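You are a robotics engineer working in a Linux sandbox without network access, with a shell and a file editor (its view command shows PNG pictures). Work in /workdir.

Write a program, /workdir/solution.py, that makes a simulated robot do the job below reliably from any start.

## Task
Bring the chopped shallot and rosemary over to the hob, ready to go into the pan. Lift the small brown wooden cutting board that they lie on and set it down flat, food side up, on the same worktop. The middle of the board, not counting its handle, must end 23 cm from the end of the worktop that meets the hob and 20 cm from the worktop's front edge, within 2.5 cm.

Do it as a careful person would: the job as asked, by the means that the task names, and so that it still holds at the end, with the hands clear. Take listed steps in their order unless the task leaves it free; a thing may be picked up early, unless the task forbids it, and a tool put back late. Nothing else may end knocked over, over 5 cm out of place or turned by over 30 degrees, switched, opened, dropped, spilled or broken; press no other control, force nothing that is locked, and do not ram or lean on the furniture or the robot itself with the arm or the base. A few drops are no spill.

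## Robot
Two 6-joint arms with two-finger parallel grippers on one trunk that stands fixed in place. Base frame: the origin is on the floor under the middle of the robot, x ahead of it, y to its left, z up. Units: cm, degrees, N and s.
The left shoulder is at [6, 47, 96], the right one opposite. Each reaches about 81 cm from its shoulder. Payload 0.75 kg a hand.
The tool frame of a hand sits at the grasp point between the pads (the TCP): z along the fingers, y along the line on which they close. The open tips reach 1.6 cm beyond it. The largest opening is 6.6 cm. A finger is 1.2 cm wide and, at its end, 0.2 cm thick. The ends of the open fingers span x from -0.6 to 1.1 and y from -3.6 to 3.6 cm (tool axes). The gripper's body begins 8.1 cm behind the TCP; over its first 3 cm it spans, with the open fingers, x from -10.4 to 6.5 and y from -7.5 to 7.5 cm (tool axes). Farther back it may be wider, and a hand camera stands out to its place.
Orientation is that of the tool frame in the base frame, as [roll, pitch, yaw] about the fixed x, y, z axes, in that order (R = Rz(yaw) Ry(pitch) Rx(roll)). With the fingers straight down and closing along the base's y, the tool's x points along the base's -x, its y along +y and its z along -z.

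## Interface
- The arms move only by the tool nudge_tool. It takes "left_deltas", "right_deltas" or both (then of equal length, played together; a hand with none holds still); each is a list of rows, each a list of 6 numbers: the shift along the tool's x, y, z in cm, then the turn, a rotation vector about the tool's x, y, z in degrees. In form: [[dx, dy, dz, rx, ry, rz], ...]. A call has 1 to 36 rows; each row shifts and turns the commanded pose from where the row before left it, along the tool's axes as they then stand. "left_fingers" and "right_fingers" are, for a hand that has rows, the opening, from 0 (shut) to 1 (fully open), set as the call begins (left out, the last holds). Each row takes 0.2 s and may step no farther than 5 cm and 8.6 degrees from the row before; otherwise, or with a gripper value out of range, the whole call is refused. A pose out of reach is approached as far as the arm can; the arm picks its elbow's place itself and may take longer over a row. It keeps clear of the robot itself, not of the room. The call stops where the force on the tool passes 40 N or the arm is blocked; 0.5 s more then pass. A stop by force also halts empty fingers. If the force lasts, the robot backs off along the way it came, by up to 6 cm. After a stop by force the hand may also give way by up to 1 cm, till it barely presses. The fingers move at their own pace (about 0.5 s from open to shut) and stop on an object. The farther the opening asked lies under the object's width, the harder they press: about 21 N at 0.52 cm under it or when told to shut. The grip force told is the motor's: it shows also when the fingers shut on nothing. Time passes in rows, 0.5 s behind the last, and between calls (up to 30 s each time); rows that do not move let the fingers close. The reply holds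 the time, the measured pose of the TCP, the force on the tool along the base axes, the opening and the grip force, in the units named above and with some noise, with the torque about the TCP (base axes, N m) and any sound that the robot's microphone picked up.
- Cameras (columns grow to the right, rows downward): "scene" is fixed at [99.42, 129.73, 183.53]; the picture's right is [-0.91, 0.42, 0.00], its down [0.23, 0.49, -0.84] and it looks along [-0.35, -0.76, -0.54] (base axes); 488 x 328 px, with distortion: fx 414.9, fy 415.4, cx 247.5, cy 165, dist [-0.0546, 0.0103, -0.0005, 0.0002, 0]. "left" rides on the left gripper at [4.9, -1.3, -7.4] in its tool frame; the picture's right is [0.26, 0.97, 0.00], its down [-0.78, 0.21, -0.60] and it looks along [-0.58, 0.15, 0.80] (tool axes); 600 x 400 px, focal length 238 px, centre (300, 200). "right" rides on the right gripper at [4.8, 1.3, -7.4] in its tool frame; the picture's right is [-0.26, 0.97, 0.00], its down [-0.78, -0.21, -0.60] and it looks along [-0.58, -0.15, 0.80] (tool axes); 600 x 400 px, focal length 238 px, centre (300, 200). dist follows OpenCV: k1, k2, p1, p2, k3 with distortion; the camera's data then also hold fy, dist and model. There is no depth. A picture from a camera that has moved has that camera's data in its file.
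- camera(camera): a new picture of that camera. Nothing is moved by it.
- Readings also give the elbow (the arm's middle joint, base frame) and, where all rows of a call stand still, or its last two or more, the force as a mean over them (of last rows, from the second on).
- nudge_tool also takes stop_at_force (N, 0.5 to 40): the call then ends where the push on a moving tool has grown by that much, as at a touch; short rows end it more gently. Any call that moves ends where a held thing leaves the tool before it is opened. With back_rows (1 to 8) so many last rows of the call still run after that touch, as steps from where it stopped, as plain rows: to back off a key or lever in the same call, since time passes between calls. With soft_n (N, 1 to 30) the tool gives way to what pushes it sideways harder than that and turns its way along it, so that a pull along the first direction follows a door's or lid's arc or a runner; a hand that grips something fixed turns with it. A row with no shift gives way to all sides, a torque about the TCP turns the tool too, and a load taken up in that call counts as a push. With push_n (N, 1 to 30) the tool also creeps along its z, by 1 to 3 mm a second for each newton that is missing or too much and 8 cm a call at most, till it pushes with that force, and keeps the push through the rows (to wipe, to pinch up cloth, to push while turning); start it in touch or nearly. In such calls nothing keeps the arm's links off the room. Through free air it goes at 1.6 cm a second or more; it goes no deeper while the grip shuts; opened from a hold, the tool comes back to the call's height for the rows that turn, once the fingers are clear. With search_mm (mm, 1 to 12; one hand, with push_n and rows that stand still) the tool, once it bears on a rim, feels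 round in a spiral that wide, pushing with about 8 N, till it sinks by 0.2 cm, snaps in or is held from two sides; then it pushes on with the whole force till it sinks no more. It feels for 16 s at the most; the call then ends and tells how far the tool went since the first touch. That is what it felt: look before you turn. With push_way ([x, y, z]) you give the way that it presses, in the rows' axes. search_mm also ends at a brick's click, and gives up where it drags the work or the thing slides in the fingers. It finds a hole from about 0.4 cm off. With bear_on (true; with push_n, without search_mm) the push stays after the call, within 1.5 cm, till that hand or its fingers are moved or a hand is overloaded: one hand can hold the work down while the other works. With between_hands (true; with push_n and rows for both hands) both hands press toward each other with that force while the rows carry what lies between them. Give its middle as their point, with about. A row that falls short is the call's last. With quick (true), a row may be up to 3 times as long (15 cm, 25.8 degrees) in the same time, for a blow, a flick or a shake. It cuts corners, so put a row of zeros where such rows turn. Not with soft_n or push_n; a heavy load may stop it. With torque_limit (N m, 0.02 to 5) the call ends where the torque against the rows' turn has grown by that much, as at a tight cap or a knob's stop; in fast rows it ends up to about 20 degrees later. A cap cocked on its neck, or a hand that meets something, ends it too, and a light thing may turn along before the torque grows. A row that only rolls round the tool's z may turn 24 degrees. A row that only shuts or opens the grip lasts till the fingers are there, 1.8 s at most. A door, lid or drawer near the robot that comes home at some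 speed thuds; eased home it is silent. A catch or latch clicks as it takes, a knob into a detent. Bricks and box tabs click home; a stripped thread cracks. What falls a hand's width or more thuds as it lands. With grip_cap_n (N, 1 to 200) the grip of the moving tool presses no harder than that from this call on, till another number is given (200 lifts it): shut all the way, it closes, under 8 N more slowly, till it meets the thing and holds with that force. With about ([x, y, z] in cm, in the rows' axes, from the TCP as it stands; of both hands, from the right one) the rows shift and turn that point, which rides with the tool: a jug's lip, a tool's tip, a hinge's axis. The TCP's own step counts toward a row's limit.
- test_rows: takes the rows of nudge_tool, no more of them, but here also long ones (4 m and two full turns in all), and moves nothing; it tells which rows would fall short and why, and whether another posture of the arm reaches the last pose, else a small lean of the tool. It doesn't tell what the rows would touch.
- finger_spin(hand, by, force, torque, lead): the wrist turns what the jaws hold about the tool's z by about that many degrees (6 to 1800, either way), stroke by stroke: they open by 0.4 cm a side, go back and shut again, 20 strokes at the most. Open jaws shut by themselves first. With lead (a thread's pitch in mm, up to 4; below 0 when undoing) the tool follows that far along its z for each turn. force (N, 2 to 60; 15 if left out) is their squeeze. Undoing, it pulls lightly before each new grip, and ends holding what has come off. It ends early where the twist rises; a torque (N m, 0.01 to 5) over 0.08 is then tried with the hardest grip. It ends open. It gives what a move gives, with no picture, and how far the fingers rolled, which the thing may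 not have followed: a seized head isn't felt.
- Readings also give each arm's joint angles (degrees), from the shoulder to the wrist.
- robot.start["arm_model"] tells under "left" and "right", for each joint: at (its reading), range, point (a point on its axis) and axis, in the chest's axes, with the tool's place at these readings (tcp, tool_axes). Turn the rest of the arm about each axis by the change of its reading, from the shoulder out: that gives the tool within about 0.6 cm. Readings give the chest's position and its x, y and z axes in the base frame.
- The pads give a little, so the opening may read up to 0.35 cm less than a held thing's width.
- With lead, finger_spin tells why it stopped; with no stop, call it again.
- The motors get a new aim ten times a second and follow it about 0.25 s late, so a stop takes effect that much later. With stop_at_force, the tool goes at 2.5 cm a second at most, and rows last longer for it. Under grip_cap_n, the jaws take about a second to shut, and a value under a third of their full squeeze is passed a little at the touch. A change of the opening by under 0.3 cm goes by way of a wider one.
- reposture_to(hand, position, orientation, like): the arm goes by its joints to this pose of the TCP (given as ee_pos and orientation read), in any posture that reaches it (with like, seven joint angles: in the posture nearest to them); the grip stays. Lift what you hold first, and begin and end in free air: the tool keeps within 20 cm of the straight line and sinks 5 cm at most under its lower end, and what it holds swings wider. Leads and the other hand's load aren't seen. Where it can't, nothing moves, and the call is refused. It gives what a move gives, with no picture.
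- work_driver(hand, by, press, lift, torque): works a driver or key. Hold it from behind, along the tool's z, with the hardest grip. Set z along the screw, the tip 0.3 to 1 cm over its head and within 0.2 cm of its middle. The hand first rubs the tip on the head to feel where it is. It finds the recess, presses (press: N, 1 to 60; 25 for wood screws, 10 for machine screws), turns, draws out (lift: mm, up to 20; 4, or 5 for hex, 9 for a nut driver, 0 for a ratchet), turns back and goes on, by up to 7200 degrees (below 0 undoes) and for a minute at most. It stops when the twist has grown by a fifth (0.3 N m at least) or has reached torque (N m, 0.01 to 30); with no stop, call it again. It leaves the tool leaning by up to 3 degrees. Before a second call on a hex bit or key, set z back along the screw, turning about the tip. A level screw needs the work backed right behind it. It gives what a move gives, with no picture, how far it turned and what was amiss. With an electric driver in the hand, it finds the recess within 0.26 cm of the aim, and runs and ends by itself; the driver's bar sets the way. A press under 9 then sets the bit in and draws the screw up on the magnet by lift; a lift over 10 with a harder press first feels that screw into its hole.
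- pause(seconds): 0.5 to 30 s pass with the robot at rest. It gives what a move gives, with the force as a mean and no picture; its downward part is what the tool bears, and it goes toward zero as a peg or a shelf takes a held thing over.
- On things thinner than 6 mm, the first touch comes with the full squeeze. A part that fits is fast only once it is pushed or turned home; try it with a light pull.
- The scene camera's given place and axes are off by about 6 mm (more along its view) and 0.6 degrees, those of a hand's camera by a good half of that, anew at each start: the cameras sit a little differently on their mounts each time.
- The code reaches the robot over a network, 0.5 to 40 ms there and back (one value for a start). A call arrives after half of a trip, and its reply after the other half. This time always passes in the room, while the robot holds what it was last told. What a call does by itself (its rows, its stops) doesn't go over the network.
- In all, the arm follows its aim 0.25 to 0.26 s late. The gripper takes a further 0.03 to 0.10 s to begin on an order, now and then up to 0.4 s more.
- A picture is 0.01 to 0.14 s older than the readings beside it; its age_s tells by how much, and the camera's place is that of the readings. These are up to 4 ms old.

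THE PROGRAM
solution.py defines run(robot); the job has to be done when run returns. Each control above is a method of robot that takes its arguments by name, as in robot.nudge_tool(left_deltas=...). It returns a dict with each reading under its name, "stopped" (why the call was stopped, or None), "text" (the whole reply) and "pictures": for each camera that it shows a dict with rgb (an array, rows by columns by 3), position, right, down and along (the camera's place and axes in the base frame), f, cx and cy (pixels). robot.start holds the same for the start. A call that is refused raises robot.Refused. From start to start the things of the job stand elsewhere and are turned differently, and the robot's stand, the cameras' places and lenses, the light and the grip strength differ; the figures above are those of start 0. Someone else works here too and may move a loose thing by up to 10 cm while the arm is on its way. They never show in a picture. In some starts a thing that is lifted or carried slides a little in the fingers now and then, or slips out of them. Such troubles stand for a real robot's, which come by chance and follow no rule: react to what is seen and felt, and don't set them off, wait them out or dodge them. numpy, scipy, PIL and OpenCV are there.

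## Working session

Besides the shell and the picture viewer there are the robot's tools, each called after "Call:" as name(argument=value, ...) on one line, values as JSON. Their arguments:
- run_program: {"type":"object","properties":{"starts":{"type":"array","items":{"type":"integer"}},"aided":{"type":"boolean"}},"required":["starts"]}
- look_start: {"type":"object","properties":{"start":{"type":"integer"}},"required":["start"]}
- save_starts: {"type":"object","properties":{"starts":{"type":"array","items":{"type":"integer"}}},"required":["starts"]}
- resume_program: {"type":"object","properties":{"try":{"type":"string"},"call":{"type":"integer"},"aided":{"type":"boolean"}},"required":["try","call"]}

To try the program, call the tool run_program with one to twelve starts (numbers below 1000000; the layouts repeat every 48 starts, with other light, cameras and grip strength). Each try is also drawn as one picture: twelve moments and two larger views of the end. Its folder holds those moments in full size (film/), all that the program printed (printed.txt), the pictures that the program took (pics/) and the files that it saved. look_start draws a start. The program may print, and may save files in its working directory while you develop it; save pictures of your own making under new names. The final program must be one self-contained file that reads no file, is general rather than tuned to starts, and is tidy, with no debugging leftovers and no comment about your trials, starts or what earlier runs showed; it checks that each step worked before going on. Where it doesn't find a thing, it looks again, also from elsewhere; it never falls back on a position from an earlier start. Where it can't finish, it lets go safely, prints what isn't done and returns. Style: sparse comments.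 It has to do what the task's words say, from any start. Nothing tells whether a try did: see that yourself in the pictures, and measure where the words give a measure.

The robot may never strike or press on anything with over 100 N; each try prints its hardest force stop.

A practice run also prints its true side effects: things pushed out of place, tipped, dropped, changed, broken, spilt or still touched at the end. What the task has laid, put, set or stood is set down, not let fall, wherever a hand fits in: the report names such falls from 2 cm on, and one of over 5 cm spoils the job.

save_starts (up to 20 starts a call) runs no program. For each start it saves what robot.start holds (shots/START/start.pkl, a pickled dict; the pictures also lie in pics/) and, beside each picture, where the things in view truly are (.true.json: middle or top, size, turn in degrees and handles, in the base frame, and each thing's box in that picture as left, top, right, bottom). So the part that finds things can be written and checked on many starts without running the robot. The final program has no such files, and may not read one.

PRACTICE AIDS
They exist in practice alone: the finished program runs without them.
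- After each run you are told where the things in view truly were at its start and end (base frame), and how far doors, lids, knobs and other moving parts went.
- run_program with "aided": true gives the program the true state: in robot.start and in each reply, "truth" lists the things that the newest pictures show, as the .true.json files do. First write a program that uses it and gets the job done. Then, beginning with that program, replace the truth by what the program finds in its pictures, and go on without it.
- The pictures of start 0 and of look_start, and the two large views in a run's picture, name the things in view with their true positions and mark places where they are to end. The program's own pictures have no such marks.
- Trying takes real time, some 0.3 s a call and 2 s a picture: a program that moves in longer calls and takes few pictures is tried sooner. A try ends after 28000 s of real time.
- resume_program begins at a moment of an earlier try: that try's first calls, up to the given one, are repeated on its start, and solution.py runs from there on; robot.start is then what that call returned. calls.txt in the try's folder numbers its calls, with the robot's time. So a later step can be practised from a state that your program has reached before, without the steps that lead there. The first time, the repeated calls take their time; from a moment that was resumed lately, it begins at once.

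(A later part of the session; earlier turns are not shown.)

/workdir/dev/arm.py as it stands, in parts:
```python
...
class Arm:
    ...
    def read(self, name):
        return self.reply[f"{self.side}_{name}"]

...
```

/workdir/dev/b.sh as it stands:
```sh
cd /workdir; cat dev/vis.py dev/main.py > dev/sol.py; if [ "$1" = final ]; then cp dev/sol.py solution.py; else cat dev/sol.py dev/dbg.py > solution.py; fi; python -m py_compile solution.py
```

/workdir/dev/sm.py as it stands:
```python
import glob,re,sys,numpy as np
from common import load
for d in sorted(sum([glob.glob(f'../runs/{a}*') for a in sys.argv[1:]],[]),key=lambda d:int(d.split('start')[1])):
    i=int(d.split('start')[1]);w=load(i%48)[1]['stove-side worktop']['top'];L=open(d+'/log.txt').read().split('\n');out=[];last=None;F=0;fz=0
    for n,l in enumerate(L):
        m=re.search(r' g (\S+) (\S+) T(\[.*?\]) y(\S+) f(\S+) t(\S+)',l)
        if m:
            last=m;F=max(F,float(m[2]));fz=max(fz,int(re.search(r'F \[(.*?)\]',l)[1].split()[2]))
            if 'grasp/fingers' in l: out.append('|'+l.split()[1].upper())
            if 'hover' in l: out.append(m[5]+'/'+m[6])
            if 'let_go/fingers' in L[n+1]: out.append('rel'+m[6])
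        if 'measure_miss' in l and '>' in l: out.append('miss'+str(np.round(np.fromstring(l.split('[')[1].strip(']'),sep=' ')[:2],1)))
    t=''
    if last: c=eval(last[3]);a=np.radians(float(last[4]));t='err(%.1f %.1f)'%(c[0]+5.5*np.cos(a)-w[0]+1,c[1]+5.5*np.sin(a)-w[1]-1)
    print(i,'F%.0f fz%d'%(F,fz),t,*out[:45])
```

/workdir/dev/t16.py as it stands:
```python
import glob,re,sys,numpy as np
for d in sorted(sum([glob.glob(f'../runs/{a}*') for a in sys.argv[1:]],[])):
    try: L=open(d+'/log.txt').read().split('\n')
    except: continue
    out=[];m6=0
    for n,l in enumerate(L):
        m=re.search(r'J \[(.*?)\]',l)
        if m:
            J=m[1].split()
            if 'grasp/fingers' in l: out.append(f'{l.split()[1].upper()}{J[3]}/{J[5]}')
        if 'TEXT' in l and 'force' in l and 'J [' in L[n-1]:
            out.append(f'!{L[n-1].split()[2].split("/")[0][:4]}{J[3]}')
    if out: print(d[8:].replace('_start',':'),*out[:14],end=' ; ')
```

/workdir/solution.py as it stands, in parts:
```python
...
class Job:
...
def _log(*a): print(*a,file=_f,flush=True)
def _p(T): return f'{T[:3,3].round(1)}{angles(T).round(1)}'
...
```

Call:
run_program(starts=[5,149,150,151,152,153,154,155], aided=true)

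```text
start 5: the program ran to its end; ended at 186 s after 125 calls; force stops 0; side effects: none; picture: runs/033_start5/film.png
truly, at the start (base frame, cm): small cutting board middle [43.2, 17.9, 92.2], turned 0.0 degrees; stove-side worktop top [66.0, -18.0, 91.4], turned -90.0 degrees
truly, at the end (base frame, cm): small cutting board middle [60.0, -13.2, 92.2], turned -27.0 degrees; stove-side worktop top [66.0, -18.0, 91.4], turned -90.0 degrees; roast potato piece middle [50.5, -50.5, 93.4], turned -84.0 degrees; roast potato piece middle [52.2, -50.9, 93.6], turned -33.0 degrees; roast potato piece middle [49.4, -53.1, 93.5], turned -90.0 degrees; roast potato piece middle [54.7, -49.3, 93.6], turned -90.0 degrees; roast potato piece middle [51.7, -52.6, 93.4], turned -89.0 degrees; roast potato piece middle [53.6, -51.4, 93.2], turned -89.0 degrees; roast potato piece middle [56.2, -50.4, 94.2], turned -81.0 degrees; roast potato piece middle [57.4, -49.7, 93.3], turned -91.0 degrees; roast potato piece middle [51.0, -55.2, 93.2], turned -90.0 degrees; roast potato piece middle [55.8, -51.4, 93.2], turned -90.0 degrees; roast potato piece middle [53.5, -54.0, 93.6], turned -90.0 degrees; roast potato piece middle [53.1, -55.6, 93.5], turned -64.0 degrees; roast potato piece middle [57.4, -52.8, 93.4], turned -90.0 degrees; roast potato piece middle [56.4, -55.0, 95.2], turned -87.0 degrees
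truly, parts that move: cutlery drawer slides from 0 (shut) to 420 (open) mm: 0 at the start, 0 to 0 on the way, 0 at the end
The board lies by the hob, 1.3 cm from the asked place.

start 149: the program ran to its end; ended at 91 s after 64 calls; force stops 0; side effects: none; picture: runs/033_start149/film.png
truly, at the start (base frame, cm): small cutting board middle [43.2, 17.9, 92.2], turned 0.0 degrees; stove-side worktop top [66.0, -18.0, 91.4], turned -90.0 degrees
truly, at the end (base frame, cm): small cutting board middle [61.4, -13.7, 92.2], turned -31.0 degrees; stove-side worktop top [66.0, -18.0, 91.4], turned -90.0 degrees; roast potato piece middle [50.5, -50.5, 93.4], turned -84.0 degrees; roast potato piece middle [52.2, -50.9, 93.6], turned -33.0 degrees; roast potato piece middle [49.4, -53.1, 93.5], turned -90.0 degrees; roast potato piece middle [54.7, -49.3, 93.6], turned -90.0 degrees; roast potato piece middle [51.7, -52.6, 93.4], turned -89.0 degrees; roast potato piece middle [53.6, -51.4, 93.2], turned -89.0 degrees; roast potato piece middle [56.2, -50.5, 94.2], turned -81.0 degrees; roast potato piece middle [57.4, -49.7, 93.3], turned -91.0 degrees; roast potato piece middle [51.0, -55.2, 93.2], turned -90.0 degrees; roast potato piece middle [55.8, -51.4, 93.2], turned -90.0 degrees; roast potato piece middle [53.5, -54.0, 93.6], turned -90.0 degrees; roast potato piece middle [53.1, -55.6, 93.5], turned -64.0 degrees; roast potato piece middle [57.3, -52.8, 93.4], turned -90.0 degrees; roast potato piece middle [56.4, -55.0, 95.2], turned -87.0 degrees
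truly, parts that move: cutlery drawer slides from 0 (shut) to 420 (open) mm: 0 at the start, 0 to 0 on the way, 0 at the end
The board lies by the hob, 1.6 cm from the asked place.

start 150: the program ran to its end; ended at 67 s after 47 calls; force stops 0; side effects: none; picture: runs/033_start150/film.png
truly, at the start (base frame, cm): small cutting board middle [62.0, 20.5, 92.2], turned 0.0 degrees; stove-side worktop top [66.0, -18.0, 91.4], turned -90.0 degrees
truly, at the end (base frame, cm): small cutting board middle [60.2, -14.7, 92.2], turned -32.0 degrees; stove-side worktop top [66.0, -18.0, 91.4], turned -90.0 degrees; roast potato piece middle [50.5, -50.5, 93.4], turned -84.0 degrees; roast potato piece middle [52.2, -50.9, 93.6], turned -33.0 degrees; roast potato piece middle [49.4, -53.1, 93.5], turned -90.0 degrees; roast potato piece middle [54.7, -49.3, 93.6], turned -90.0 degrees; roast potato piece middle [51.7, -52.6, 93.4], turned -89.0 degrees; roast potato piece middle [53.6, -51.4, 93.2], turned -89.0 degrees; roast potato piece middle [56.2, -50.5, 94.2], turned -81.0 degrees; roast potato piece middle [57.4, -49.7, 93.3], turned -91.0 degrees; roast potato piece middle [51.0, -55.2, 93.2], turned -90.0 degrees; roast potato piece middle [55.8, -51.4, 93.2], turned -90.0 degrees; roast potato piece middle [53.5, -54.0, 93.6], turned -90.0 degrees; roast potato piece middle [53.1, -55.6, 93.5], turned -64.0 degrees; roast potato piece middle [56.4, -55.0, 95.2], turned -87.0 degrees; roast potato piece middle [57.3, -52.8, 93.4], turned -90.0 degrees
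truly, parts that move: cutlery drawer slides from 0 (shut) to 420 (open) mm: 0 at the start, 0 to 0 on the way, 0 at the end; baking top drawer slides from 0 (shut) to 420 (open) mm: 0 at the start, 0 to 0 on the way, 0 at the end
The board lies by the hob, 0.5 cm from the asked place.

start 151: the program ran to its end; ended at 116 s after 81 calls; force stops 0; side effects: none; picture: runs/033_start151/film.png
truly, at the start (base frame, cm): small cutting board middle [58.1, 19.0, 92.2], turned 0.0 degrees; stove-side worktop top [61.0, -23.0, 91.4], turned -90.0 degrees
truly, at the end (base frame, cm): small cutting board middle [55.5, -19.1, 92.2], turned -33.0 degrees; stove-side worktop top [61.0, -23.0, 91.4], turned -90.0 degrees; roast potato piece middle [45.5, -55.5, 93.4], turned -84.0 degrees; roast potato piece middle [47.2, -55.9, 93.6], turned -33.0 degrees; roast potato piece middle [49.7, -54.3, 93.6], turned -90.0 degrees; roast potato piece middle [44.4, -58.1, 93.5], turned -90.0 degrees; roast potato piece middle [51.2, -55.5, 94.2], turned -81.0 degrees; roast potato piece middle [48.6, -56.4, 93.2], turned -89.0 degrees; roast potato piece middle [46.7, -57.6, 93.4], turned -89.0 degrees; roast potato piece middle [52.4, -54.7, 93.3], turned -91.0 degrees; roast potato piece middle [50.8, -56.4, 93.2], turned -90.0 degrees; roast potato piece middle [48.5, -59.0, 93.6], turned -90.0 degrees; roast potato piece middle [46.0, -60.2, 93.2], turned -90.0 degrees; roast potato piece middle [52.3, -57.8, 93.4], turned -90.0 degrees; roast potato piece middle [48.1, -60.6, 93.5], turned -64.0 degrees; roast potato piece middle [55.3, -56.0, 93.5], turned -89.0 degrees
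truly, parts that move: cutlery drawer slides from 0 (shut) to 420 (open) mm: 0 at the start, 0 to 0 on the way, 0 at the end; baking top drawer slides from 0 (shut) to 420 (open) mm: 0 at the start, 0 to 0 on the way, 0 at the end
Looking again: the board sags in the fingers.
The board lies by the hob, 0.3 cm from the asked place.

start 152: the program ran to its end; ended at 113 s after 81 calls; force stops 0; side effects: none; picture: runs/033_start152/film.png
truly, at the start (base frame, cm): small cutting board middle [38.8, 17.9, 92.2], turned 0.0 degrees; stove-side worktop top [61.0, -18.0, 91.4], turned -90.0 degrees
truly, at the end (base frame, cm): small cutting board middle [54.4, -14.5, 92.2], turned -28.0 degrees; stove-side worktop top [61.0, -18.0, 91.4], turned -90.0 degrees; roast potato piece middle [45.5, -50.5, 93.4], turned -84.0 degrees; roast potato piece middle [47.2, -50.9, 93.6], turned -33.0 degrees; roast potato piece middle [49.7, -49.3, 93.6], turned -90.0 degrees; roast potato piece middle [44.4, -53.1, 93.5], turned -90.0 degrees; roast potato piece middle [46.7, -52.6, 93.4], turned -89.0 degrees; roast potato piece middle [51.2, -50.4, 94.2], turned -81.0 degrees; roast potato piece middle [48.6, -51.4, 93.2], turned -89.0 degrees; roast potato piece middle [52.4, -49.7, 93.3], turned -91.0 degrees; roast potato piece middle [50.8, -51.4, 93.2], turned -90.0 degrees; roast potato piece middle [46.0, -55.2, 93.2], turned -90.0 degrees; roast potato piece middle [48.5, -54.0, 93.6], turned -90.0 degrees; roast potato piece middle [48.1, -55.6, 93.5], turned -64.0 degrees; roast potato piece middle [52.4, -52.8, 93.4], turned -90.0 degrees; roast potato piece middle [51.4, -55.0, 95.2], turned -87.0 degrees
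truly, parts that move: cutlery drawer slides from 0 (shut) to 420 (open) mm: 0 at the start, 0 to 0 on the way, 0 at the end
The board lies by the hob, 0.7 cm from the asked place.

start 153: the program ran to its end; ended at 100 s after 75 calls; force stops 0; side effects: none; picture: runs/033_start153/film.png
truly, at the start (base frame, cm): small cutting board middle [37.2, -6.5, 92.2], turned 0.0 degrees; stove-side worktop top [46.0, -38.0, 91.4], turned -90.0 degrees; nylon spatula middle [59.2, 33.1, 91.9], turned -76.0 degrees; trivet middle [61.0, 67.0, 92.3], turned -90.0 degrees; cutlery drawer middle [47.3, -34.2, 77.5], slid to 0.0 (shut 0.0, open 42.0)
truly, at the end (base frame, cm): small cutting board middle [39.8, -34.9, 92.2], turned -27.0 degrees; stove-side worktop top [46.0, -38.0, 91.4], turned -90.0 degrees; nylon spatula middle [59.2, 33.1, 91.9], turned -76.0 degrees; roast potato piece middle [30.5, -70.5, 93.4], turned -84.0 degrees; roast potato piece middle [34.7, -69.3, 93.6], turned -90.0 degrees; roast potato piece middle [32.2, -70.9, 93.6], turned -33.0 degrees; roast potato piece middle [36.2, -70.5, 94.2], turned -81.0 degrees; roast potato piece middle [37.4, -69.7, 93.3], turned -91.0 degrees; trivet middle [61.0, 67.0, 92.3], turned -90.0 degrees; roast potato piece middle [33.6, -71.4, 93.2], turned -89.0 degrees; roast potato piece middle [29.4, -73.1, 93.5], turned -90.0 degrees; roast potato piece middle [31.7, -72.6, 93.4], turned -89.0 degrees; roast potato piece middle [42.7, -69.6, 93.2], turned -90.0 degrees; roast potato piece middle [40.3, -71.0, 93.5], turned -89.0 degrees
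truly, parts that move: cutlery drawer slides from 0 (shut) to 420 (open) mm: 0 at the start, 0 to 0 on the way, 0 at the end
The board lies by the hob, 0.8 cm from the asked place.

start 154: the program ran to its end; ended at 63 s after 45 calls; force stops 0; side effects: none; picture: runs/033_start154/film.png
truly, at the start (base frame, cm): small cutting board middle [57.2, 19.1, 92.2], turned 0.0 degrees; stove-side worktop top [66.0, -18.0, 91.4], turned -90.0 degrees; roast potato piece middle [54.7, -49.3, 93.6], turned -90.0 degrees
truly, at the end (base frame, cm): small cutting board middle [59.4, -13.3, 92.2], turned -31.0 degrees; stove-side worktop top [66.0, -18.0, 91.4], turned -90.0 degrees; roast potato piece middle [50.5, -50.5, 93.4], turned -84.0 degrees; roast potato piece middle [52.2, -50.9, 93.6], turned -33.0 degrees; roast potato piece middle [49.4, -53.1, 93.5], turned -90.0 degrees; roast potato piece middle [54.7, -49.3, 93.6], turned -90.0 degrees; roast potato piece middle [51.7, -52.6, 93.4], turned -89.0 degrees; roast potato piece middle [53.6, -51.4, 93.2], turned -89.0 degrees; roast potato piece middle [56.2, -50.4, 94.2], turned -81.0 degrees; roast potato piece middle [57.4, -49.7, 93.3], turned -91.0 degrees; roast potato piece middle [51.0, -55.2, 93.2], turned -90.0 degrees; roast potato piece middle [55.8, -51.4, 93.2], turned -90.0 degrees; roast potato piece middle [53.5, -54.0, 93.6], turned -90.0 degrees; roast potato piece middle [53.1, -55.6, 93.5], turned -64.0 degrees; roast potato piece middle [57.4, -52.8, 93.4], turned -90.0 degrees; roast potato piece middle [56.4, -55.0, 95.2], turned -87.0 degrees
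truly, parts that move: baking top drawer slides from 0 (shut) to 420 (open) mm: 0 at the start, 0 to 0 on the way, 0 at the end; cutlery drawer slides from 0 (shut) to 420 (open) mm: 0 at the start, 0 to 0 on the way, 0 at the end
The board lies by the hob, 0.9 cm from the asked place.

start 155: the program ran to its end; ended at 64 s after 47 calls; force stops 0; side effects: none; picture: runs/033_start155/film.png
truly, at the start (base frame, cm): small cutting board middle [55.2, 17.3, 92.2], turned 0.0 degrees; stove-side worktop top [61.0, -23.0, 91.4], turned -90.0 degrees
truly, at the end (base frame, cm): small cutting board middle [55.1, -18.6, 92.2], turned -35.0 degrees; stove-side worktop top [61.0, -23.0, 91.4], turned -90.0 degrees; roast potato piece middle [45.5, -55.5, 93.4], turned -84.0 degrees; roast potato piece middle [47.2, -55.9, 93.6], turned -33.0 degrees; roast potato piece middle [49.7, -54.3, 93.6], turned -90.0 degrees; roast potato piece middle [44.4, -58.1, 93.5], turned -90.0 degrees; roast potato piece middle [51.2, -55.4, 94.2], turned -81.0 degrees; roast potato piece middle [48.6, -56.4, 93.2], turned -89.0 degrees; roast potato piece middle [46.7, -57.6, 93.4], turned -89.0 degrees; roast potato piece middle [52.4, -54.7, 93.3], turned -91.0 degrees; roast potato piece middle [50.8, -56.4, 93.2], turned -90.0 degrees; roast potato piece middle [48.5, -59.0, 93.6], turned -90.0 degrees; roast potato piece middle [46.0, -60.2, 93.2], turned -90.0 degrees; roast potato piece middle [52.4, -57.8, 93.4], turned -90.0 degrees; roast potato piece middle [48.1, -60.6, 93.5], turned -64.0 degrees; roast potato piece middle [55.3, -56.0, 93.5], turned -89.0 degrees
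truly, parts that move: cutlery drawer slides from 0 (shut) to 420 (open) mm: 0 at the start, 0 to 0 on the way, 0 at the end; baking top drawer slides from 0 (shut) to 420 (open) mm: 0 at the start, 0 to 0 on the way, 0 at the end
The board lies by the hob, 0.3 cm from the asked place.
```

```bash
cd /workdir/dev; python sm.py 033; python t16.py 033 | tail -30
```

```text
5 F20 fz12 err(-0.1 1.3) |L rel0.0 |L 3.3/4.2 4.5/4.8 3.9/4.3 4.0/4.7 3.1/4.5 rel1.6 miss[-0.7 -2.4] |L rel0.0 |R 3.2/6.4 4.3/5.9 3.9/4.5 3.6/4.1 rel2.3 miss[-0.  -1.3]
149 F20 fz11 err(1.1 0.5) |L rel0.0 |L 3.0/4.3 4.3/4.6 3.6/4.5 3.7/4.5 3.0/4.5 rel1.7 miss[-1.5 -0.6]
150 F27 fz11 err(-0.1 -0.6) |L 2.4/3.8 3.0/4.7 2.2/2.4 2.0/2.6 1.9/2.5 1.6/2.3 rel0.0 miss[-0.   0.6]
151 F34 fz14 err(0.1 -0.1) |L 0.1/3.8 2.8/3.4 rel0.0 |L 3.5/3.9 4.1/5.5 2.5/3.6 2.1/2.4 1.9/2.5 1.3/2.1 1.5/2.4 rel0.0 miss[-0.2  0.3]
152 F33 fz11 err(-0.7 -0.1) |L 2.1/4.8 3.0/4.8 2.5/3.8 2.4/3.0 2.8/3.3 2.8/3.1 2.9/3.2 rel0.6 miss[1.7 1.6] |R 2.2/2.4 2.3/2.7 rel0.0 miss[0.7 0.2]
153 F27 fz21 err(-0.3 -0.4) |R 2.2/2.7 2.6/3.3 2.7/3.0 2.6/2.9 2.5/3.2 rel0.0 miss[ 0.6 -2.2] |R 2.1/2.3 2.4/3.1 rel0.0 miss[0.5 0.7]
154 F23 fz12 err(-0.9 0.9) |L 2.2/3.9 2.5/4.3 2.0/2.7 2.1/2.7 2.1/2.9 rel0.0 miss[ 0.6 -0.7]
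155 F28 fz11 err(-0.4 0.2) |L 2.3/2.9 2.8/4.4 2.6/2.6 2.2/2.7 2.1/2.6 2.2/2.6 rel0.0 miss[ 0.2 -0.2]
033:149 L127/54 L128/53 ; 033:150 L109/32 ; 033:151 L111/38 L112/36 ; 033:152 L130/59 R79/76 ; 033:153 R105/66 R138/67 ; 033:154 L114/38 ; 033:155 L114/41 ; 033:5 L126/54 L123/55 L56/29 R70/82 ; 
```

View /workdir/runs/033_start155/film.png

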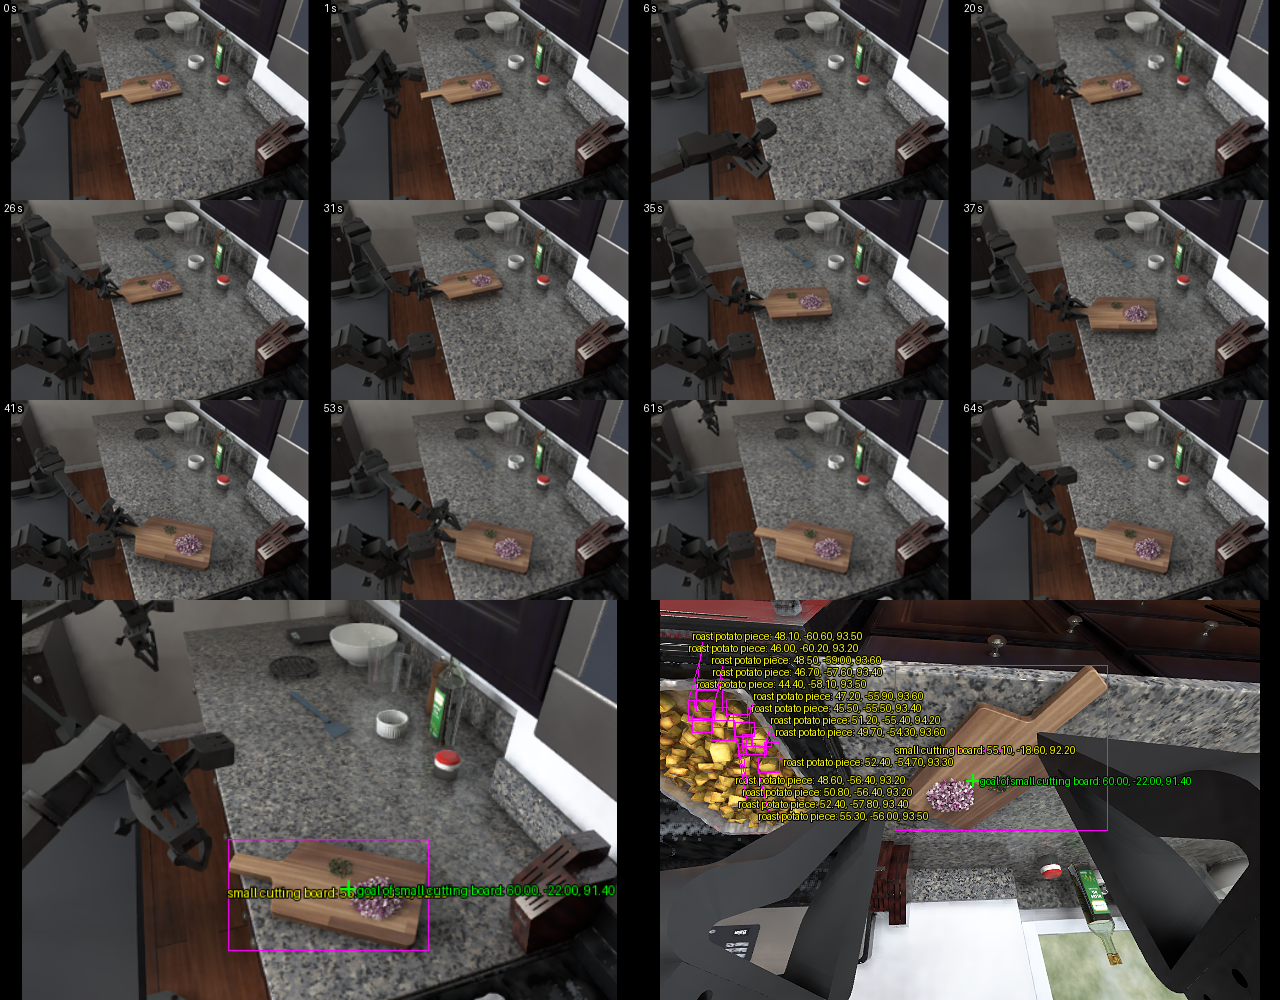

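```bash
cd /workdir/dev; sh b.sh; cat >> ../solution.py <<'E'

_lo=Job.lookouts
def _nolo(self):
    for v in _lo(self):
        if v.name!='scene':
            _log('  > lookout',v.name,_p(v.pose))
            yield v
Job.lookouts=_nolo
E
```

```text
(no output)
```

Call:
run_program(starts=[156,157,158], aided=true)

```text
start 156: the program ran to its end; ended at 81 s after 65 calls; force stops 0; side effects: none; picture: runs/034_start156/film.png
truly, at the start (base frame, cm): small cutting board middle [52.4, 21.0, 92.2], turned 0.0 degrees; stove-side worktop top [61.0, -18.0, 91.4], turned -90.0 degrees
truly, at the end (base frame, cm): small cutting board middle [54.0, -14.4, 92.2], turned -28.0 degrees; stove-side worktop top [61.0, -18.0, 91.4], turned -90.0 degrees; roast potato piece middle [45.5, -50.5, 93.4], turned -84.0 degrees; roast potato piece middle [47.2, -50.9, 93.6], turned -33.0 degrees; roast potato piece middle [49.7, -49.3, 93.6], turned -90.0 degrees; roast potato piece middle [44.4, -53.1, 93.5], turned -90.0 degrees; roast potato piece middle [46.7, -52.6, 93.4], turned -89.0 degrees; roast potato piece middle [51.2, -50.5, 94.2], turned -81.0 degrees; roast potato piece middle [48.6, -51.4, 93.2], turned -89.0 degrees; roast potato piece middle [52.4, -49.7, 93.3], turned -91.0 degrees; roast potato piece middle [50.8, -51.4, 93.2], turned -90.0 degrees; roast potato piece middle [46.0, -55.2, 93.2], turned -90.0 degrees; roast potato piece middle [48.5, -54.0, 93.6], turned -90.0 degrees; roast potato piece middle [48.1, -55.6, 93.5], turned -64.0 degrees; roast potato piece middle [52.3, -52.8, 93.4], turned -90.0 degrees; roast potato piece middle [51.4, -55.0, 95.2], turned -87.0 degrees
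truly, parts that move: baking top drawer slides from 0 (shut) to 420 (open) mm: 0 at the start, 0 to 0 on the way, 0 at the end; cutlery drawer slides from 0 (shut) to 420 (open) mm: 0 at the start, 0 to 0 on the way, 0 at the end
The board lies by the hob, 0.8 cm from the asked place.

start 157: the program ran to its end; ended at 185 s after 137 calls; force stops 0; side effects: none; picture: runs/034_start157/film.png
truly, at the start (base frame, cm): small cutting board middle [59.9, 14.6, 92.2], turned 0.0 degrees; stove-side worktop top [61.0, -13.0, 91.4], turned -90.0 degrees; roast potato piece middle [45.5, -45.5, 93.4], turned -84.0 degrees
truly, at the end (base frame, cm): small cutting board middle [54.4, -10.1, 92.2], turned -21.0 degrees; stove-side worktop top [61.0, -13.0, 91.4], turned -90.0 degrees; roast potato piece middle [45.5, -45.5, 93.4], turned -84.0 degrees; roast potato piece middle [47.2, -45.9, 93.6], turned -33.0 degrees; roast potato piece middle [44.4, -48.1, 93.5], turned -90.0 degrees; roast potato piece middle [49.7, -44.3, 93.6], turned -90.0 degrees; roast potato piece middle [46.7, -47.6, 93.4], turned -89.0 degrees; roast potato piece middle [48.6, -46.4, 93.2], turned -89.0 degrees; roast potato piece middle [51.2, -45.4, 94.2], turned -81.0 degrees; roast potato piece middle [52.4, -44.7, 93.3], turned -91.0 degrees; roast potato piece middle [46.0, -50.2, 93.2], turned -90.0 degrees; roast potato piece middle [50.8, -46.4, 93.2], turned -90.0 degrees; roast potato piece middle [48.5, -49.0, 93.6], turned -90.0 degrees; roast potato piece middle [48.1, -50.6, 93.5], turned -64.0 degrees; roast potato piece middle [51.4, -50.0, 95.2], turned -87.0 degrees; roast potato piece middle [52.4, -47.8, 93.4], turned -90.0 degrees
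truly, parts that move: cutlery drawer slides from 0 (shut) to 420 (open) mm: 0 at the start, 0 to 0 on the way, 0 at the end
Looking again: the board sags in the fingers.
The board lies by the hob, 0.4 cm from the asked place.

start 158: the program ran to its end; ended at 530 s after 376 calls; force stops 0; side effects: none; picture: runs/034_start158/film.png
truly, at the start (base frame, cm): small cutting board middle [51.2, 15.8, 92.2], turned 0.0 degrees; stove-side worktop top [51.0, -13.0, 91.4], turned -90.0 degrees; nylon spatula middle [64.2, 58.1, 91.9], turned -76.0 degrees; roast potato piece middle [34.4, -48.1, 93.5], turned -90.0 degrees; cutlery drawer middle [52.3, -9.2, 77.5], slid to 0.0 (shut 0.0, open 42.0); roast potato piece middle [45.3, -46.0, 93.5], turned -89.0 degrees; trivet middle [66.0, 92.0, 92.3], turned -90.0 degrees; roast potato piece middle [45.0, -48.3, 93.2], turned -90.0 degrees; baking top drawer middle [52.2, 49.0, 77.4], slid to 0.0 (shut 0.0, open 42.0); roast potato piece middle [44.2, -49.5, 93.5], turned 62.0 degrees; roast potato piece middle [46.1, -50.2, 94.4], turned -120.0 degrees; roast potato piece middle [35.0, -53.8, 93.5], turned -90.0 degrees
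truly, at the end (base frame, cm): small cutting board middle [44.6, -8.9, 92.2], turned -10.0 degrees; stove-side worktop top [51.0, -13.0, 91.4], turned -90.0 degrees; roast potato piece middle [35.5, -45.5, 93.4], turned -84.0 degrees; roast potato piece middle [37.2, -45.9, 93.6], turned -33.0 degrees; roast potato piece middle [39.7, -44.3, 93.6], turned -90.0 degrees; roast potato piece middle [34.4, -48.1, 93.5], turned -90.0 degrees; roast potato piece middle [41.2, -45.5, 94.2], turned -81.0 degrees; roast potato piece middle [38.6, -46.4, 93.2], turned -89.0 degrees; roast potato piece middle [36.7, -47.6, 93.4], turned -89.0 degrees; roast potato piece middle [42.4, -44.7, 93.3], turned -91.0 degrees; roast potato piece middle [40.8, -46.4, 93.2], turned -90.0 degrees; roast potato piece middle [38.5, -49.0, 93.6], turned -90.0 degrees; roast potato piece middle [36.0, -50.2, 93.2], turned -90.0 degrees; roast potato piece middle [42.3, -47.8, 93.4], turned -90.0 degrees; roast potato piece middle [38.1, -50.6, 93.5], turned -64.0 degrees; roast potato piece middle [45.3, -46.0, 93.5], turned -89.0 degrees
truly, parts that move: cutlery drawer slides from 0 (shut) to 420 (open) mm: 0 at the start, 0 to 0 on the way, 0 at the end; baking top drawer slides from 0 (shut) to 420 (open) mm: 0 at the start, 0 to 0 on the way, 0 at the end
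Looking again: the left arm was stopped (stopped in row 6 (left hand): the held thing left the tool; the commanded pose is now the measured one).
The board lies by the hob, 2.1 cm from the asked place.
```

```bash
cd /workdir/dev; sed -i 's/out\[:45\]/out[:90]/' sm.py; python sm.py 034; grep -E '> (find_edge|find_worktop|measure_miss|plan|close_in|find_board)' ../runs/034_start158/log.txt | cut -c1-110
```

```text
156 F34 fz11 err(-1.1 0.0) |L 2.4/2.9 2.8/4.1 2.7/3.4 1.9/2.2 2.1/2.3 2.5/2.6 rel0.0 miss[ 0.8 -0.2]
157 F29 fz12 err(-0.5 -0.1) |L 3.6/3.6 4.3/5.3 2.7/3.3 2.3/2.8 2.3/3.3 2.4/2.9 rel0.0 miss[1.7 0.2] |L 0.0/2.4 0.0/2.2 rel0.0 miss[2.1 1.2] |L 2.5/2.8 3.0/4.0 rel0.0 miss[ 0.3 -0.1]
158 F22 fz17 err(0.0 2.1) |L 0.0/3.7 0.0/2.7 |L rel0.0 |L 3.1/6.6 4.4/5.5 3.2/4.6 3.7/4.4 4.1/4.5 3.8/4.6 rel2.2 miss[ 1.9 -0.2] |R rel0.0 miss[9.5 0.9] |R rel0.0 miss[12.5  1.7] |R 3.5/5.2 4.1/4.9 3.9/4.1 rel2.2 miss[ 0.4 -2.7] |R rel0.0 miss[ 9.1 -1.6] |R 2.8/7.0 4.4/5.5 2.6/3.9 4.2/4.6 rel2.2 miss[ 0.1 -2.3] |R rel0.0 miss[ 9.2 -0.9] |R 3.2/6.5 4.4/5.5 2.8/3.9 4.1/4.5 rel2.2 miss[ 0.2 -2.1]
  > find_board [57.8 17.4 93.1][0.  0.  4.2]
  > find_edge [30.3 16.4 91.4][0.  0.  4.5]
  > find_worktop [ 30.6 -36.1  91.4][0.  0.  4.5]
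  > find_board [57.6 18.2 93.1][0.  0.  4.7]
  > plan left[ 48.7 -11.6  93.1][  0.    0.  -17.5]
  > close_in [56.9 17.  92.9][-0.  0.  3.]
  > plan left[ 48.7 -11.6  92.9][  0.    0.  -15.5]
  > find_board [55.8 18.2 93.1][0.  0.  5.4]
  > plan left[ 48.7 -11.6  93.1][  0.    0.  -15.5]
  > close_in [57.1 17.3 92.9][0.  0.  4.3]
  > plan left[ 48.7 -11.6  92.9][  0.    0.  -17.5]
  > find_board [42.7 16.5 93.1][0. 0. 5.]
  > plan left[ 48.7 -11.6  93.1][  0.    0.  -17.5]
  > close_in [42.4 16.4 93. ][-0.  0.  4.]
  > plan left[ 48.7 -11.6  93. ][  0.    0.  -17.5]
  > find_board [ 51.1 -11.6  93.1][  0.    0.  -16.6]
  > measure_miss [ 1.91 -0.21 -0.  ]
  > plan right[ 48.7 -11.6  93.1][  0.    0.  -21.5]
  > close_in [ 48.2 -10.3  92.8][ -0.    0.  -13.7]
  > plan right[ 50.1 -10.5  92.8][  0.    0.  -15.5]
  > find_board [ 47.6 -14.3  93.1][  0.    0.  -16.7]
  > measure_miss [ 9.5  0.9 -0. ]
  > plan right[ 48.7 -11.6  93.1][  0.    0.  -17.5]
  > close_in [ 40.3 -10.7  92.9][  0.    0.  -12.5]
  > plan right[49.8 -9.8 92.9][  0.    0.  -13.5]
  > find_board [ 42.5 -13.5  93.1][  0.    0.  -16.9]
  > measure_miss [12.54  1.68 -0.  ]
  > plan right[ 48.7 -11.6  93.1][  0.    0.  -17.5]
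  > close_in [ 37.1 -11.3  92.8][  0.    0.  -12.9]
  > plan right[49.6 -9.6 92.8][  0.    0.  -13.5]
  > find_board [52.4 -8.7 93.1][  0.    0.  -12.9]
  > measure_miss [ 0.36 -2.7  -0.  ]
  > plan right[ 48.7 -11.6  93.1][  0.    0.  -21.5]
  > close_in [49.7 -7.5 92.8][ -0.    0.  -10.2]
  > plan right[ 50.1 -10.2  92.8][  0.    0.  -17.5]
  > find_board [43.9 -9.5 93.1][  0.    0.  -12.5]
  > measure_miss [ 9.06 -1.61 -0.  ]
  > plan right[ 48.7 -11.6  93.1][  0.    0.  -17.5]
  > close_in [41.  -8.2 92.8][-0.   0.  -9.4]
  > plan right[50.1 -9.8 92.8][  0.    0.  -13.5]
  > find_board [53.  -9.3 93.1][  0.    0.  -12.8]
  > measure_miss [ 0.08 -2.32 -0.  ]
  > plan right[ 48.7 -11.6  93.1][  0.    0.  -21.5]
  > close_in [50.1 -8.2 92.8][  0.    0.  -10.1]
  > plan right[ 50.2 -10.6  92.8][  0.    0.  -17.5]
  > find_board [ 43.9 -10.5  93.1][  0.    0.  -12.3]
  > measure_miss [ 9.16 -0.88 -0.  ]
  > plan right[ 48.7 -11.6  93.1][  0.    0.  -11.5]
  > close_in [40.7 -8.9 92.9][ 0.   0.  -9.2]
  > plan right[49.9 -9.8 92.9][ 0.   0.  -9.5]
  > find_board [53.  -9.6 93.1][ 0.   0.  -8.4]
  > measure_miss [ 0.23 -2.13 -0.  ]
```

```bash
cd /workdir/dev; cat v.sh; sh v.sh 034_start158 | tail -62 | cut -c1-210
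```

```text
grep -v " camera " /workdir/runs/$1/log.txt | grep -v "mount_shift\|> lag\|> fit \|> fit_from" | tr -s ' ' | sed 's/go_over.//; s/carry.hover.steer/hov/; s/\[ /[/g' | sed -E 's/ J \[(-?[0-9]+) (-?[0-9]+) 0 (-?[0-9]+) (-?[0-9]+) (-?[0-9]+) (-?[0-9]+)\]/ J\1,\2,\3,\4,\5,\6/' | cut -c1-165
314 r grasp/touch_down [34.9 -5.4 91.3][-5.2 37.4 -12.8] F [-4 1 10] g 6.61 0.0 T[45.0, -8.3, 92.2] y-15.0 f0.0 t0.0 J74,31,86,-57,72,106
315 r grasp/fingers [35. -5.4 91.3][-5.2 37. -12.8] F [-6 -2 9] g 4.38 20.7 T[45.3, -8.1, 92.2] y-15.0 f0.0 t0.0 J74,31,87,-57,72,106
316 r draw_out/steer [35.4 -5. 92.9][-2.5 38.3 -11.8] F [-1 0 -14] g 4.42 21.3 T[45.7, -7.9, 93.3] y-16.0 f0.0 t2.2 J74,29,85,-55,72,104
317 r draw_out/steer [30.4 -6.3 91.8][-6. 36.9 -14. ] F [6 18 -8] g 4.36 20.5 T[40.9, -8.9, 92.5] y-14.0 f0.0 t0.5 J80,28,91,-55,76,110
318 r draw_out/steer [25.2 -6.4 92.1][-6.2 36.9 -13.7] F [4 15 -9] g 4.38 20.8 T[35.7, -8.9, 92.7] y-14.0 f0.0 t0.9 J86,26,93,-53,80,113
319 r draw_out/steer [25.1 -6.6 91.4][-6.8 36. -14. ] F [-4 0 14] g 4.39 21.4 T[35.7, -9.1, 92.2] y-14.0 f0.0 t0.0 J87,27,94,-54,80,114
320 r let_go/fingers [24.9 -6.7 90.4][-7.9 36.7 -14.8] F [-1 -4 3] g 6.6 0.1 T[35.7, -9.1, 92.2] y-14.0 f0.0 t0.0 J87,28,94,-53,80,114
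321 r let_go/steer [23.8 -6.1 91.9][-6.6 36.8 -13.9] F [1 -1 -8] g 6.6 0.1 T[35.7, -9.1, 92.2] y-14.0 f0.0 t0.0 J88,27,92,-52,82,114
322 r let_go/steer [22.2 -5.8 95.6][-6. 36.7 -13.6] F [2 0 -8] g 6.6 0.0 T[35.7, -9.1, 92.2] y-14.0 f0.0 t0.0 J90,24,89,-51,86,110
323 r park/travel [22.3 -5.8 98.8][-7.9 36.3 -14.6] F [0 0 -7] g 6.6 0.1 T[35.7, -9.1, 92.2] y-14.0 f0.0 t0.0 J90,23,85,-51,91,105
324 r park/travel [29.8 -46.9 113.5][-10.7 71.8 -10.1] F [-6 -1 -10] g 6.6 0.0 T[35.7, -9.1, 92.2] y-14.0 f0.0 t0.0 J4,-31,103,-4,91,3
 > lookout left [22.2 45.9 121.7][123.9 6.2 104.1]
 > lookout right [23.3 -46. 120.3][124.1 -6. 75.8]
329 l lookouts/travel [27.7 22. 111.4][-5.6 65.1 -3.1] F [-6 9 -7] g 6.61 0.0 T[35.7, -9.1, 92.2] y-14.0 f0.0 t0.0 J61,-14,95,-21,86,63
 > lookout left [19. 20.5 117.8][114.4 7.3 102.9]
331 l lookouts/travel [27.7 10. 111.5][-3.8 50.1 -1.4] F [-2 14 -10] g 6.61 0.1 T[35.7, -9.1, 92.2] y-14.0 f0.0 t0.0 J77,4,81,-38,85,79
 > lookout left [17.7 8.5 115.5][99.6 10.5 100.1]
 > find_board [43.9 -10.5 93.1][0. 0. -12.3]
333 r overlook/travel [24.1 -20.9 116.3][20.7 76.6 42.3] F [-6 -9 -12] g 6.6 0.0 T[35.7, -9.1, 92.2] y-14.0 f0.0 t0.0 J57,-12,80,-3,98,34
 > measure_miss [9.16 -0.88 -0. ]
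 > plan right[48.7 -11.6 93.1][0. 0. -11.5]
335 l park/travel [29.7 47.3 113.9][-11.2 74.4 -8.7] F [-7 -1 -12] g 6.61 0.1 T[35.7, -9.1, 92.2] y-14.0 f0.0 t0.0 J-4,-29,100,3,94,-1
336 r close_in/travel [23.6 -6.2 106.3][0.4 55.2 -11.6] F [-2 -16 -9] g 6.6 0.0 T[35.7, -9.1, 92.2] y-14.0 f0.0 t0.0 J82,15,73,-35,94,92
338 r close_in/travel [20.8 -5.5 100.1][-4. 46.5 -10.5] F [0 3 6] g 6.6 0.1 T[35.7, -9.1, 92.2] y-14.0 f0.0 t0.0 J89,18,84,-43,88,101
 > track 0.84
340 r close_in/travel [22.3 -5.8 95.4][-4. 37.6 -10.8] F [0 4 6] g 6.6 0.0 T[35.7, -9.1, 92.2] y-14.0 f0.0 t0.0 J90,22,92,-52,84,111
 > track 0.61
 > close_in [40.7 -8.9 92.9][0. 0. -9.2]
 > plan right[49.9 -9.8 92.9][0. 0. -9.5]
342 r grasp/steer [23.6 -6. 93.4][-5.4 37.4 -12.1] F [-1 -2 5] g 6.6 0.1 T[35.7, -9.1, 92.2] y-14.0 f0.0 t0.0 J88,24,92,-52,82,112
343 r grasp/steer [24.8 -6.4 92.4][-5.3 38.1 -12.1] F [-2 3 6] g 6.6 0.1 T[35.7, -9.1, 92.2] y-14.0 f0.0 t0.0 J86,25,94,-52,79,113
344 r grasp/steer [25.5 -6.4 90.7][-5.8 37.8 -12.6] F [-3 4 7] g 6.61 0.6 T[35.7, -9.1, 92.2] y-14.0 f0.0 t0.0 J86,27,95,-53,77,114
345 r grasp/steer [25.6 -6.3 90.2][-5. 37.9 -12.1] F [-2 3 5] g 6.6 0.0 T[35.7, -9.1, 92.2] y-14.0 f0.0 t0.0 J86,27,95,-54,76,115
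346 r grasp/touch_down [25.6 -6.3 89.8][-4.9 37.9 -12. ] F [-2 4 7] g 6.6 0.1 T[35.7, -9.1, 92.2] y-14.0 f0.0 t0.0 J86,27,95,-54,76,116
347 r grasp/fingers [25.7 -6.3 89.6][-5.1 37.8 -12.1] F [-4 0 8] g 4.25 20.8 T[35.8, -8.8, 92.2] y-14.0 f0.0 t0.0 J86,28,95,-54,76,116
349 r carry/steer [25.6 -5.1 92.8][-3.1 33.3 -11.2] F [0 -7 -12] g 4.25 21.1 T[35.6, -7.7, 95.0] y-15.0 f1.7 t3.7 J87,28,92,-57,81,116
350 r hov [25.6 -6.3 93.8][-6.4 26.7 -11.9] F [2 10 -7] g 4.25 20.9 T[35.4, -8.4, 97.1] y-14.0 f3.2 t6.5 J89,28,94,-62,84,116
 > error [-1.46 -3.6 -4.13]
352 r hov [25.7 -3.9 94.4][-3.9 29.3 -7.5] F [-2 -8 -9] g 4.25 21.5 T[35.6, -5.7, 97.2] y-11.0 f4.4 t5.5 J88,28,91,-61,81,114
 > error [-0.23 0.03 -2.19]
354 r hov [34.4 -5.5 93.2][-5.2 31.3 -7.6] F [-4 -7 -10] g 4.25 20.5 T[44.5, -7.2, 95.6] y-10.0 f2.8 t3.9 J76,27,92,-64,71,108
 > error [-0.59 0.27 -0.58]
356 r hov [34.8 -4.6 94.1][-3.9 30.4 -5.7] F [-1 -3 -10] g 4.25 20.6 T[44.8, -6.1, 96.5] y-9.0 f4.1 t4.5 J76,27,91,-65,70,108
 > error [-0.16 0.29 0.63]
358 r put_down/steer [34.6 -5.5 92.4][-4.1 31.4 -6.2] F [1 9 -5] g 4.25 20.7 T[44.7, -7.1, 94.7] y-9.0 f2.0 t3.0 J76,27,94,-65,68,110
359 r put_down/steer [34.2 -7.1 92.6][-3.7 35.5 -5.9] F [3 20 -6] g 4.25 21.2 T[44.5, -8.7, 94.2] y-9.0 f0.0 t3.9 J75,24,97,-62,66,108
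360 r put_down/steer [34.1 -6.8 91.9][-3.3 40.6 -6.1] F [-6 -12 -1] g 4.25 21.1 T[44.7, -8.6, 93.7] y-10.0 f0.0 t2.9 J74,24,95,-56,64,104
361 r put_down/steer [34.1 -7.2 91.4][-3.5 40.6 -6.6] F [-2 12 10] g 4.25 20.5 T[44.7, -9.0, 93.3] y-10.0 f0.0 t2.2 J74,24,96,-56,64,105
362 r let_go/fingers [34.1 -7. 91.4][-3.2 40.5 -6.1] F [-1 8 9] g 6.45 0.1 T[44.6, -8.9, 92.2] y-10.0 f0.0 t0.0 J74,24,96,-57,64,105
363 r let_go/steer [33.2 -6.8 93.3][-0.3 40.9 -5.8] F [2 2 -7] g 6.6 0.0 T[44.6, -8.9, 92.2] y-10.0 f0.0 t0.0 J75,22,95,-55,66,105
364 r let_go/steer [31.8 -6.4 96.9][-0.3 40.8 -5.9] F [1 -2 -9] g 6.6 0.0 T[44.6, -8.9, 92.2] y-10.0 f0.0 t0.0 J77,19,92,-53,71,102
365 r park/travel [31.9 -6.3 98.8][-2.3 41. -6.9] F [-1 -1 -8] g 6.6 0.2 T[44.6, -8.9, 92.2] y-10.0 f0.0 t0.0 J76,19,89,-51,74,97
366 r park/travel [30. -47. 113.4][-4.2 75.2 0.8] F [-6 1 -11] g 6.6 0.1 T[44.6, -8.9, 92.2] y-10.0 f0.0 t0.0 J0,-29,101,0,93,-5
 > lookout left [22.3 46.1 121.9][124.1 6. 104. ]
 > lookout right [23.5 -46.1 120.1][124.1 -6. 75.8]
371 l lookouts/travel [27.6 21.9 111.6][-5.8 65. -3.4] F [-5 9 -8] g 6.61 0.1 T[44.6, -8.9, 92.2] y-10.0 f0.0 t0.0 J62,-14,95,-21,86,63
 > lookout left [18.9 20.4 118. ][114.3 7.4 102.7]
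373 l lookouts/travel [27.9 10.1 111.4][-3.7 50.1 -1. ] F [-2 15 -9] g 6.61 0.0 T[44.6, -8.9, 92.2] y-10.0 f0.0 t0.0 J77,4,81,-39,85,79
 > lookout left [17.8 8.5 115.4][99.5 10.5 100.4]
 > find_board [53. -9.6 93.1][0. 0. -8.4]
375 r overlook/travel [24.2 -20.8 116.2][20.8 76.7 42.5] F [-5 -8 -12] g 6.6 0.0 T[44.6, -8.9, 92.2] y-10.0 f0.0 t0.0 J57,-12,80,-3,98,34
 > measure_miss [0.23 -2.13 -0. ]
```

```bash
cd /workdir/dev; cat > t30.py <<'E'
import glob,re,sys,numpy as np
A=[];B=[]
for d in sorted(sum([glob.glob(f'../runs/{a}*') for a in sys.argv[1:]],[])):
    L=open(d+'/log.txt').read().split('\n');y=None
    for l in L:
        m=re.search(r' T(\[.*?\]) y(\S+) f',l)
        if m: y=float(m[2])
        if y is not None and ('> find_board' in l or '> close_in' in l):
            v=np.fromstring(l.split('][')[1].strip(']'),sep=' ')[2]
            (A if 'find_board' in l else B).append(round(v-y,1))
print('scene',np.std(A),np.abs(A).max(),len(A));print('hand',np.std(B),np.abs(B).max(),len(B));print(sorted(B))
E
python t30.py 029 030 031 033
```

```text
Traceback (most recent call last):
  File "/workdir/dev/t30.py", line 4, in <module>
    L=open(d+'/log.txt').read().split('\n');y=None
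      ~~~~^^^^^^^^^^^^^^
FileNotFoundError: [Errno 2] No such file or directory: '../runs/029_start5/log.txt'
```

```bash
cd /workdir/dev; python t30.py 027 028 030 031 032 033
```

```text
Traceback (most recent call last):
  File "/workdir/dev/t30.py", line 4, in <module>
    L=open(d+'/log.txt').read().split('\n');y=None
      ~~~~^^^^^^^^^^^^^^
FileNotFoundError: [Errno 2] No such file or directory: '../runs/028_start5/log.txt'
```

```bash
cd /workdir/dev; ls ../runs/028_start5 ../runs/029_start5 | head -20; sed -i "s#    L=open(d+'/log.txt')#    if not glob.glob(d+'/log.txt'): continue\n    L=open(d+'/log.txt')#" t30.py; python t30.py 025 026 027 028 030 031 032 033
```

```text
../runs/028_start5:
calls.txt
film
film.png
pics
printed.txt
solution.py

../runs/029_start5:
calls.txt
film
film.png
pics
printed.txt
solution.py
scene 0.4865876415712469 1.5 159
hand 2.3045239035274916 5.6 122
[np.float64(-5.6), np.float64(-5.5), np.float64(-5.5), np.float64(-5.5), np.float64(-5.5), np.float64(-5.5), np.float64(-5.4), np.float64(-5.4), np.float64(-5.4), np.float64(-5.3), np.float64(-5.3), np.float64(-5.3), np.float64(-5.3), np.float64(-5.3), np.float64(-4.8), np.float64(-4.1), np.float64(-4.1), np.float64(-4.0), np.float64(-3.8), np.float64(-3.7), np.float64(-2.8), np.float64(-2.8), np.float64(-2.2), np.float64(-1.9), np.float64(-1.9), np.float64(-1.8), np.float64(-1.8), np.float64(-1.7), np.float64(-1.6), np.float64(-1.6), np.float64(-1.6), np.float64(-1.5), np.float64(-1.5), np.float64(-1.5), np.float64(-1.4), np.float64(-1.4), np.float64(-1.3), np.float64(-1.3), np.float64(-1.2), np.float64(-1.2), np.float64(-1.1), np.float64(-1.1), np.float64(-1.0), np.float64(-1.0), np.float64(-1.0), np.float64(-0.9), np.float64(-0.9), np.float64(-0.9), np.float64(-0.9), np.float64(-0.8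), np.float64(-0.8), np.float64(-0.7), np.float64(-0.7), np.float64(-0.7), np.float64(-0.7), np.float64(-0.7), np.float64(-0.7), np.float64(-0.6), np.float64(-0.6), np.float64(-0.6), np.float64(-0.6), np.float64(-0.6), np.float64(-0.6), np.float64(-0.6), np.float64(-0.6), np.float64(-0.6), np.float64(-0.5), np.float64(-0.5), np.float64(-0.4), np.float64(-0.4), np.float64(-0.4), np.float64(-0.3), np.float64(-0.2), np.float64(-0.2), np.float64(-0.2), np.float64(-0.2), np.float64(-0.2), np.float64(-0.2), np.float64(-0.2), np.float64(-0.1), np.float64(-0.1), np.float64(-0.1), np.float64(-0.1), np.float64(0.0), np.float64(0.0), np.float64(0.0), np.float64(0.0), np.float64(0.1), np.float64(0.2), np.float64(0.2), np.float64(0.2), np.float64(0.2), np.float64(0.4), np.float64(0.5), np.float64(0.6), np.float64(0.6), np.float64(0.6), np.float64(0.8), np.float64(0.8), np.float64(0.9), np.float64(1.0), np.float64(1.0), np.float64(1.3), np.float64(1.4), np.float64(1.4), np.float64(1.5), np.float64(1.8), np.float64(1.8), np.float64(1.8), np.float64(1.8), np.float64(1.9), np.float64(1.9), np.float64(2.0), np.float64(2.2), np.float64(2.2), np.float64(2.7), np.float64(3.2), np.float64(3.3), np.float64(3.6), np.float64(4.1), np.float64(4.3), np.float64(4.3)]
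```

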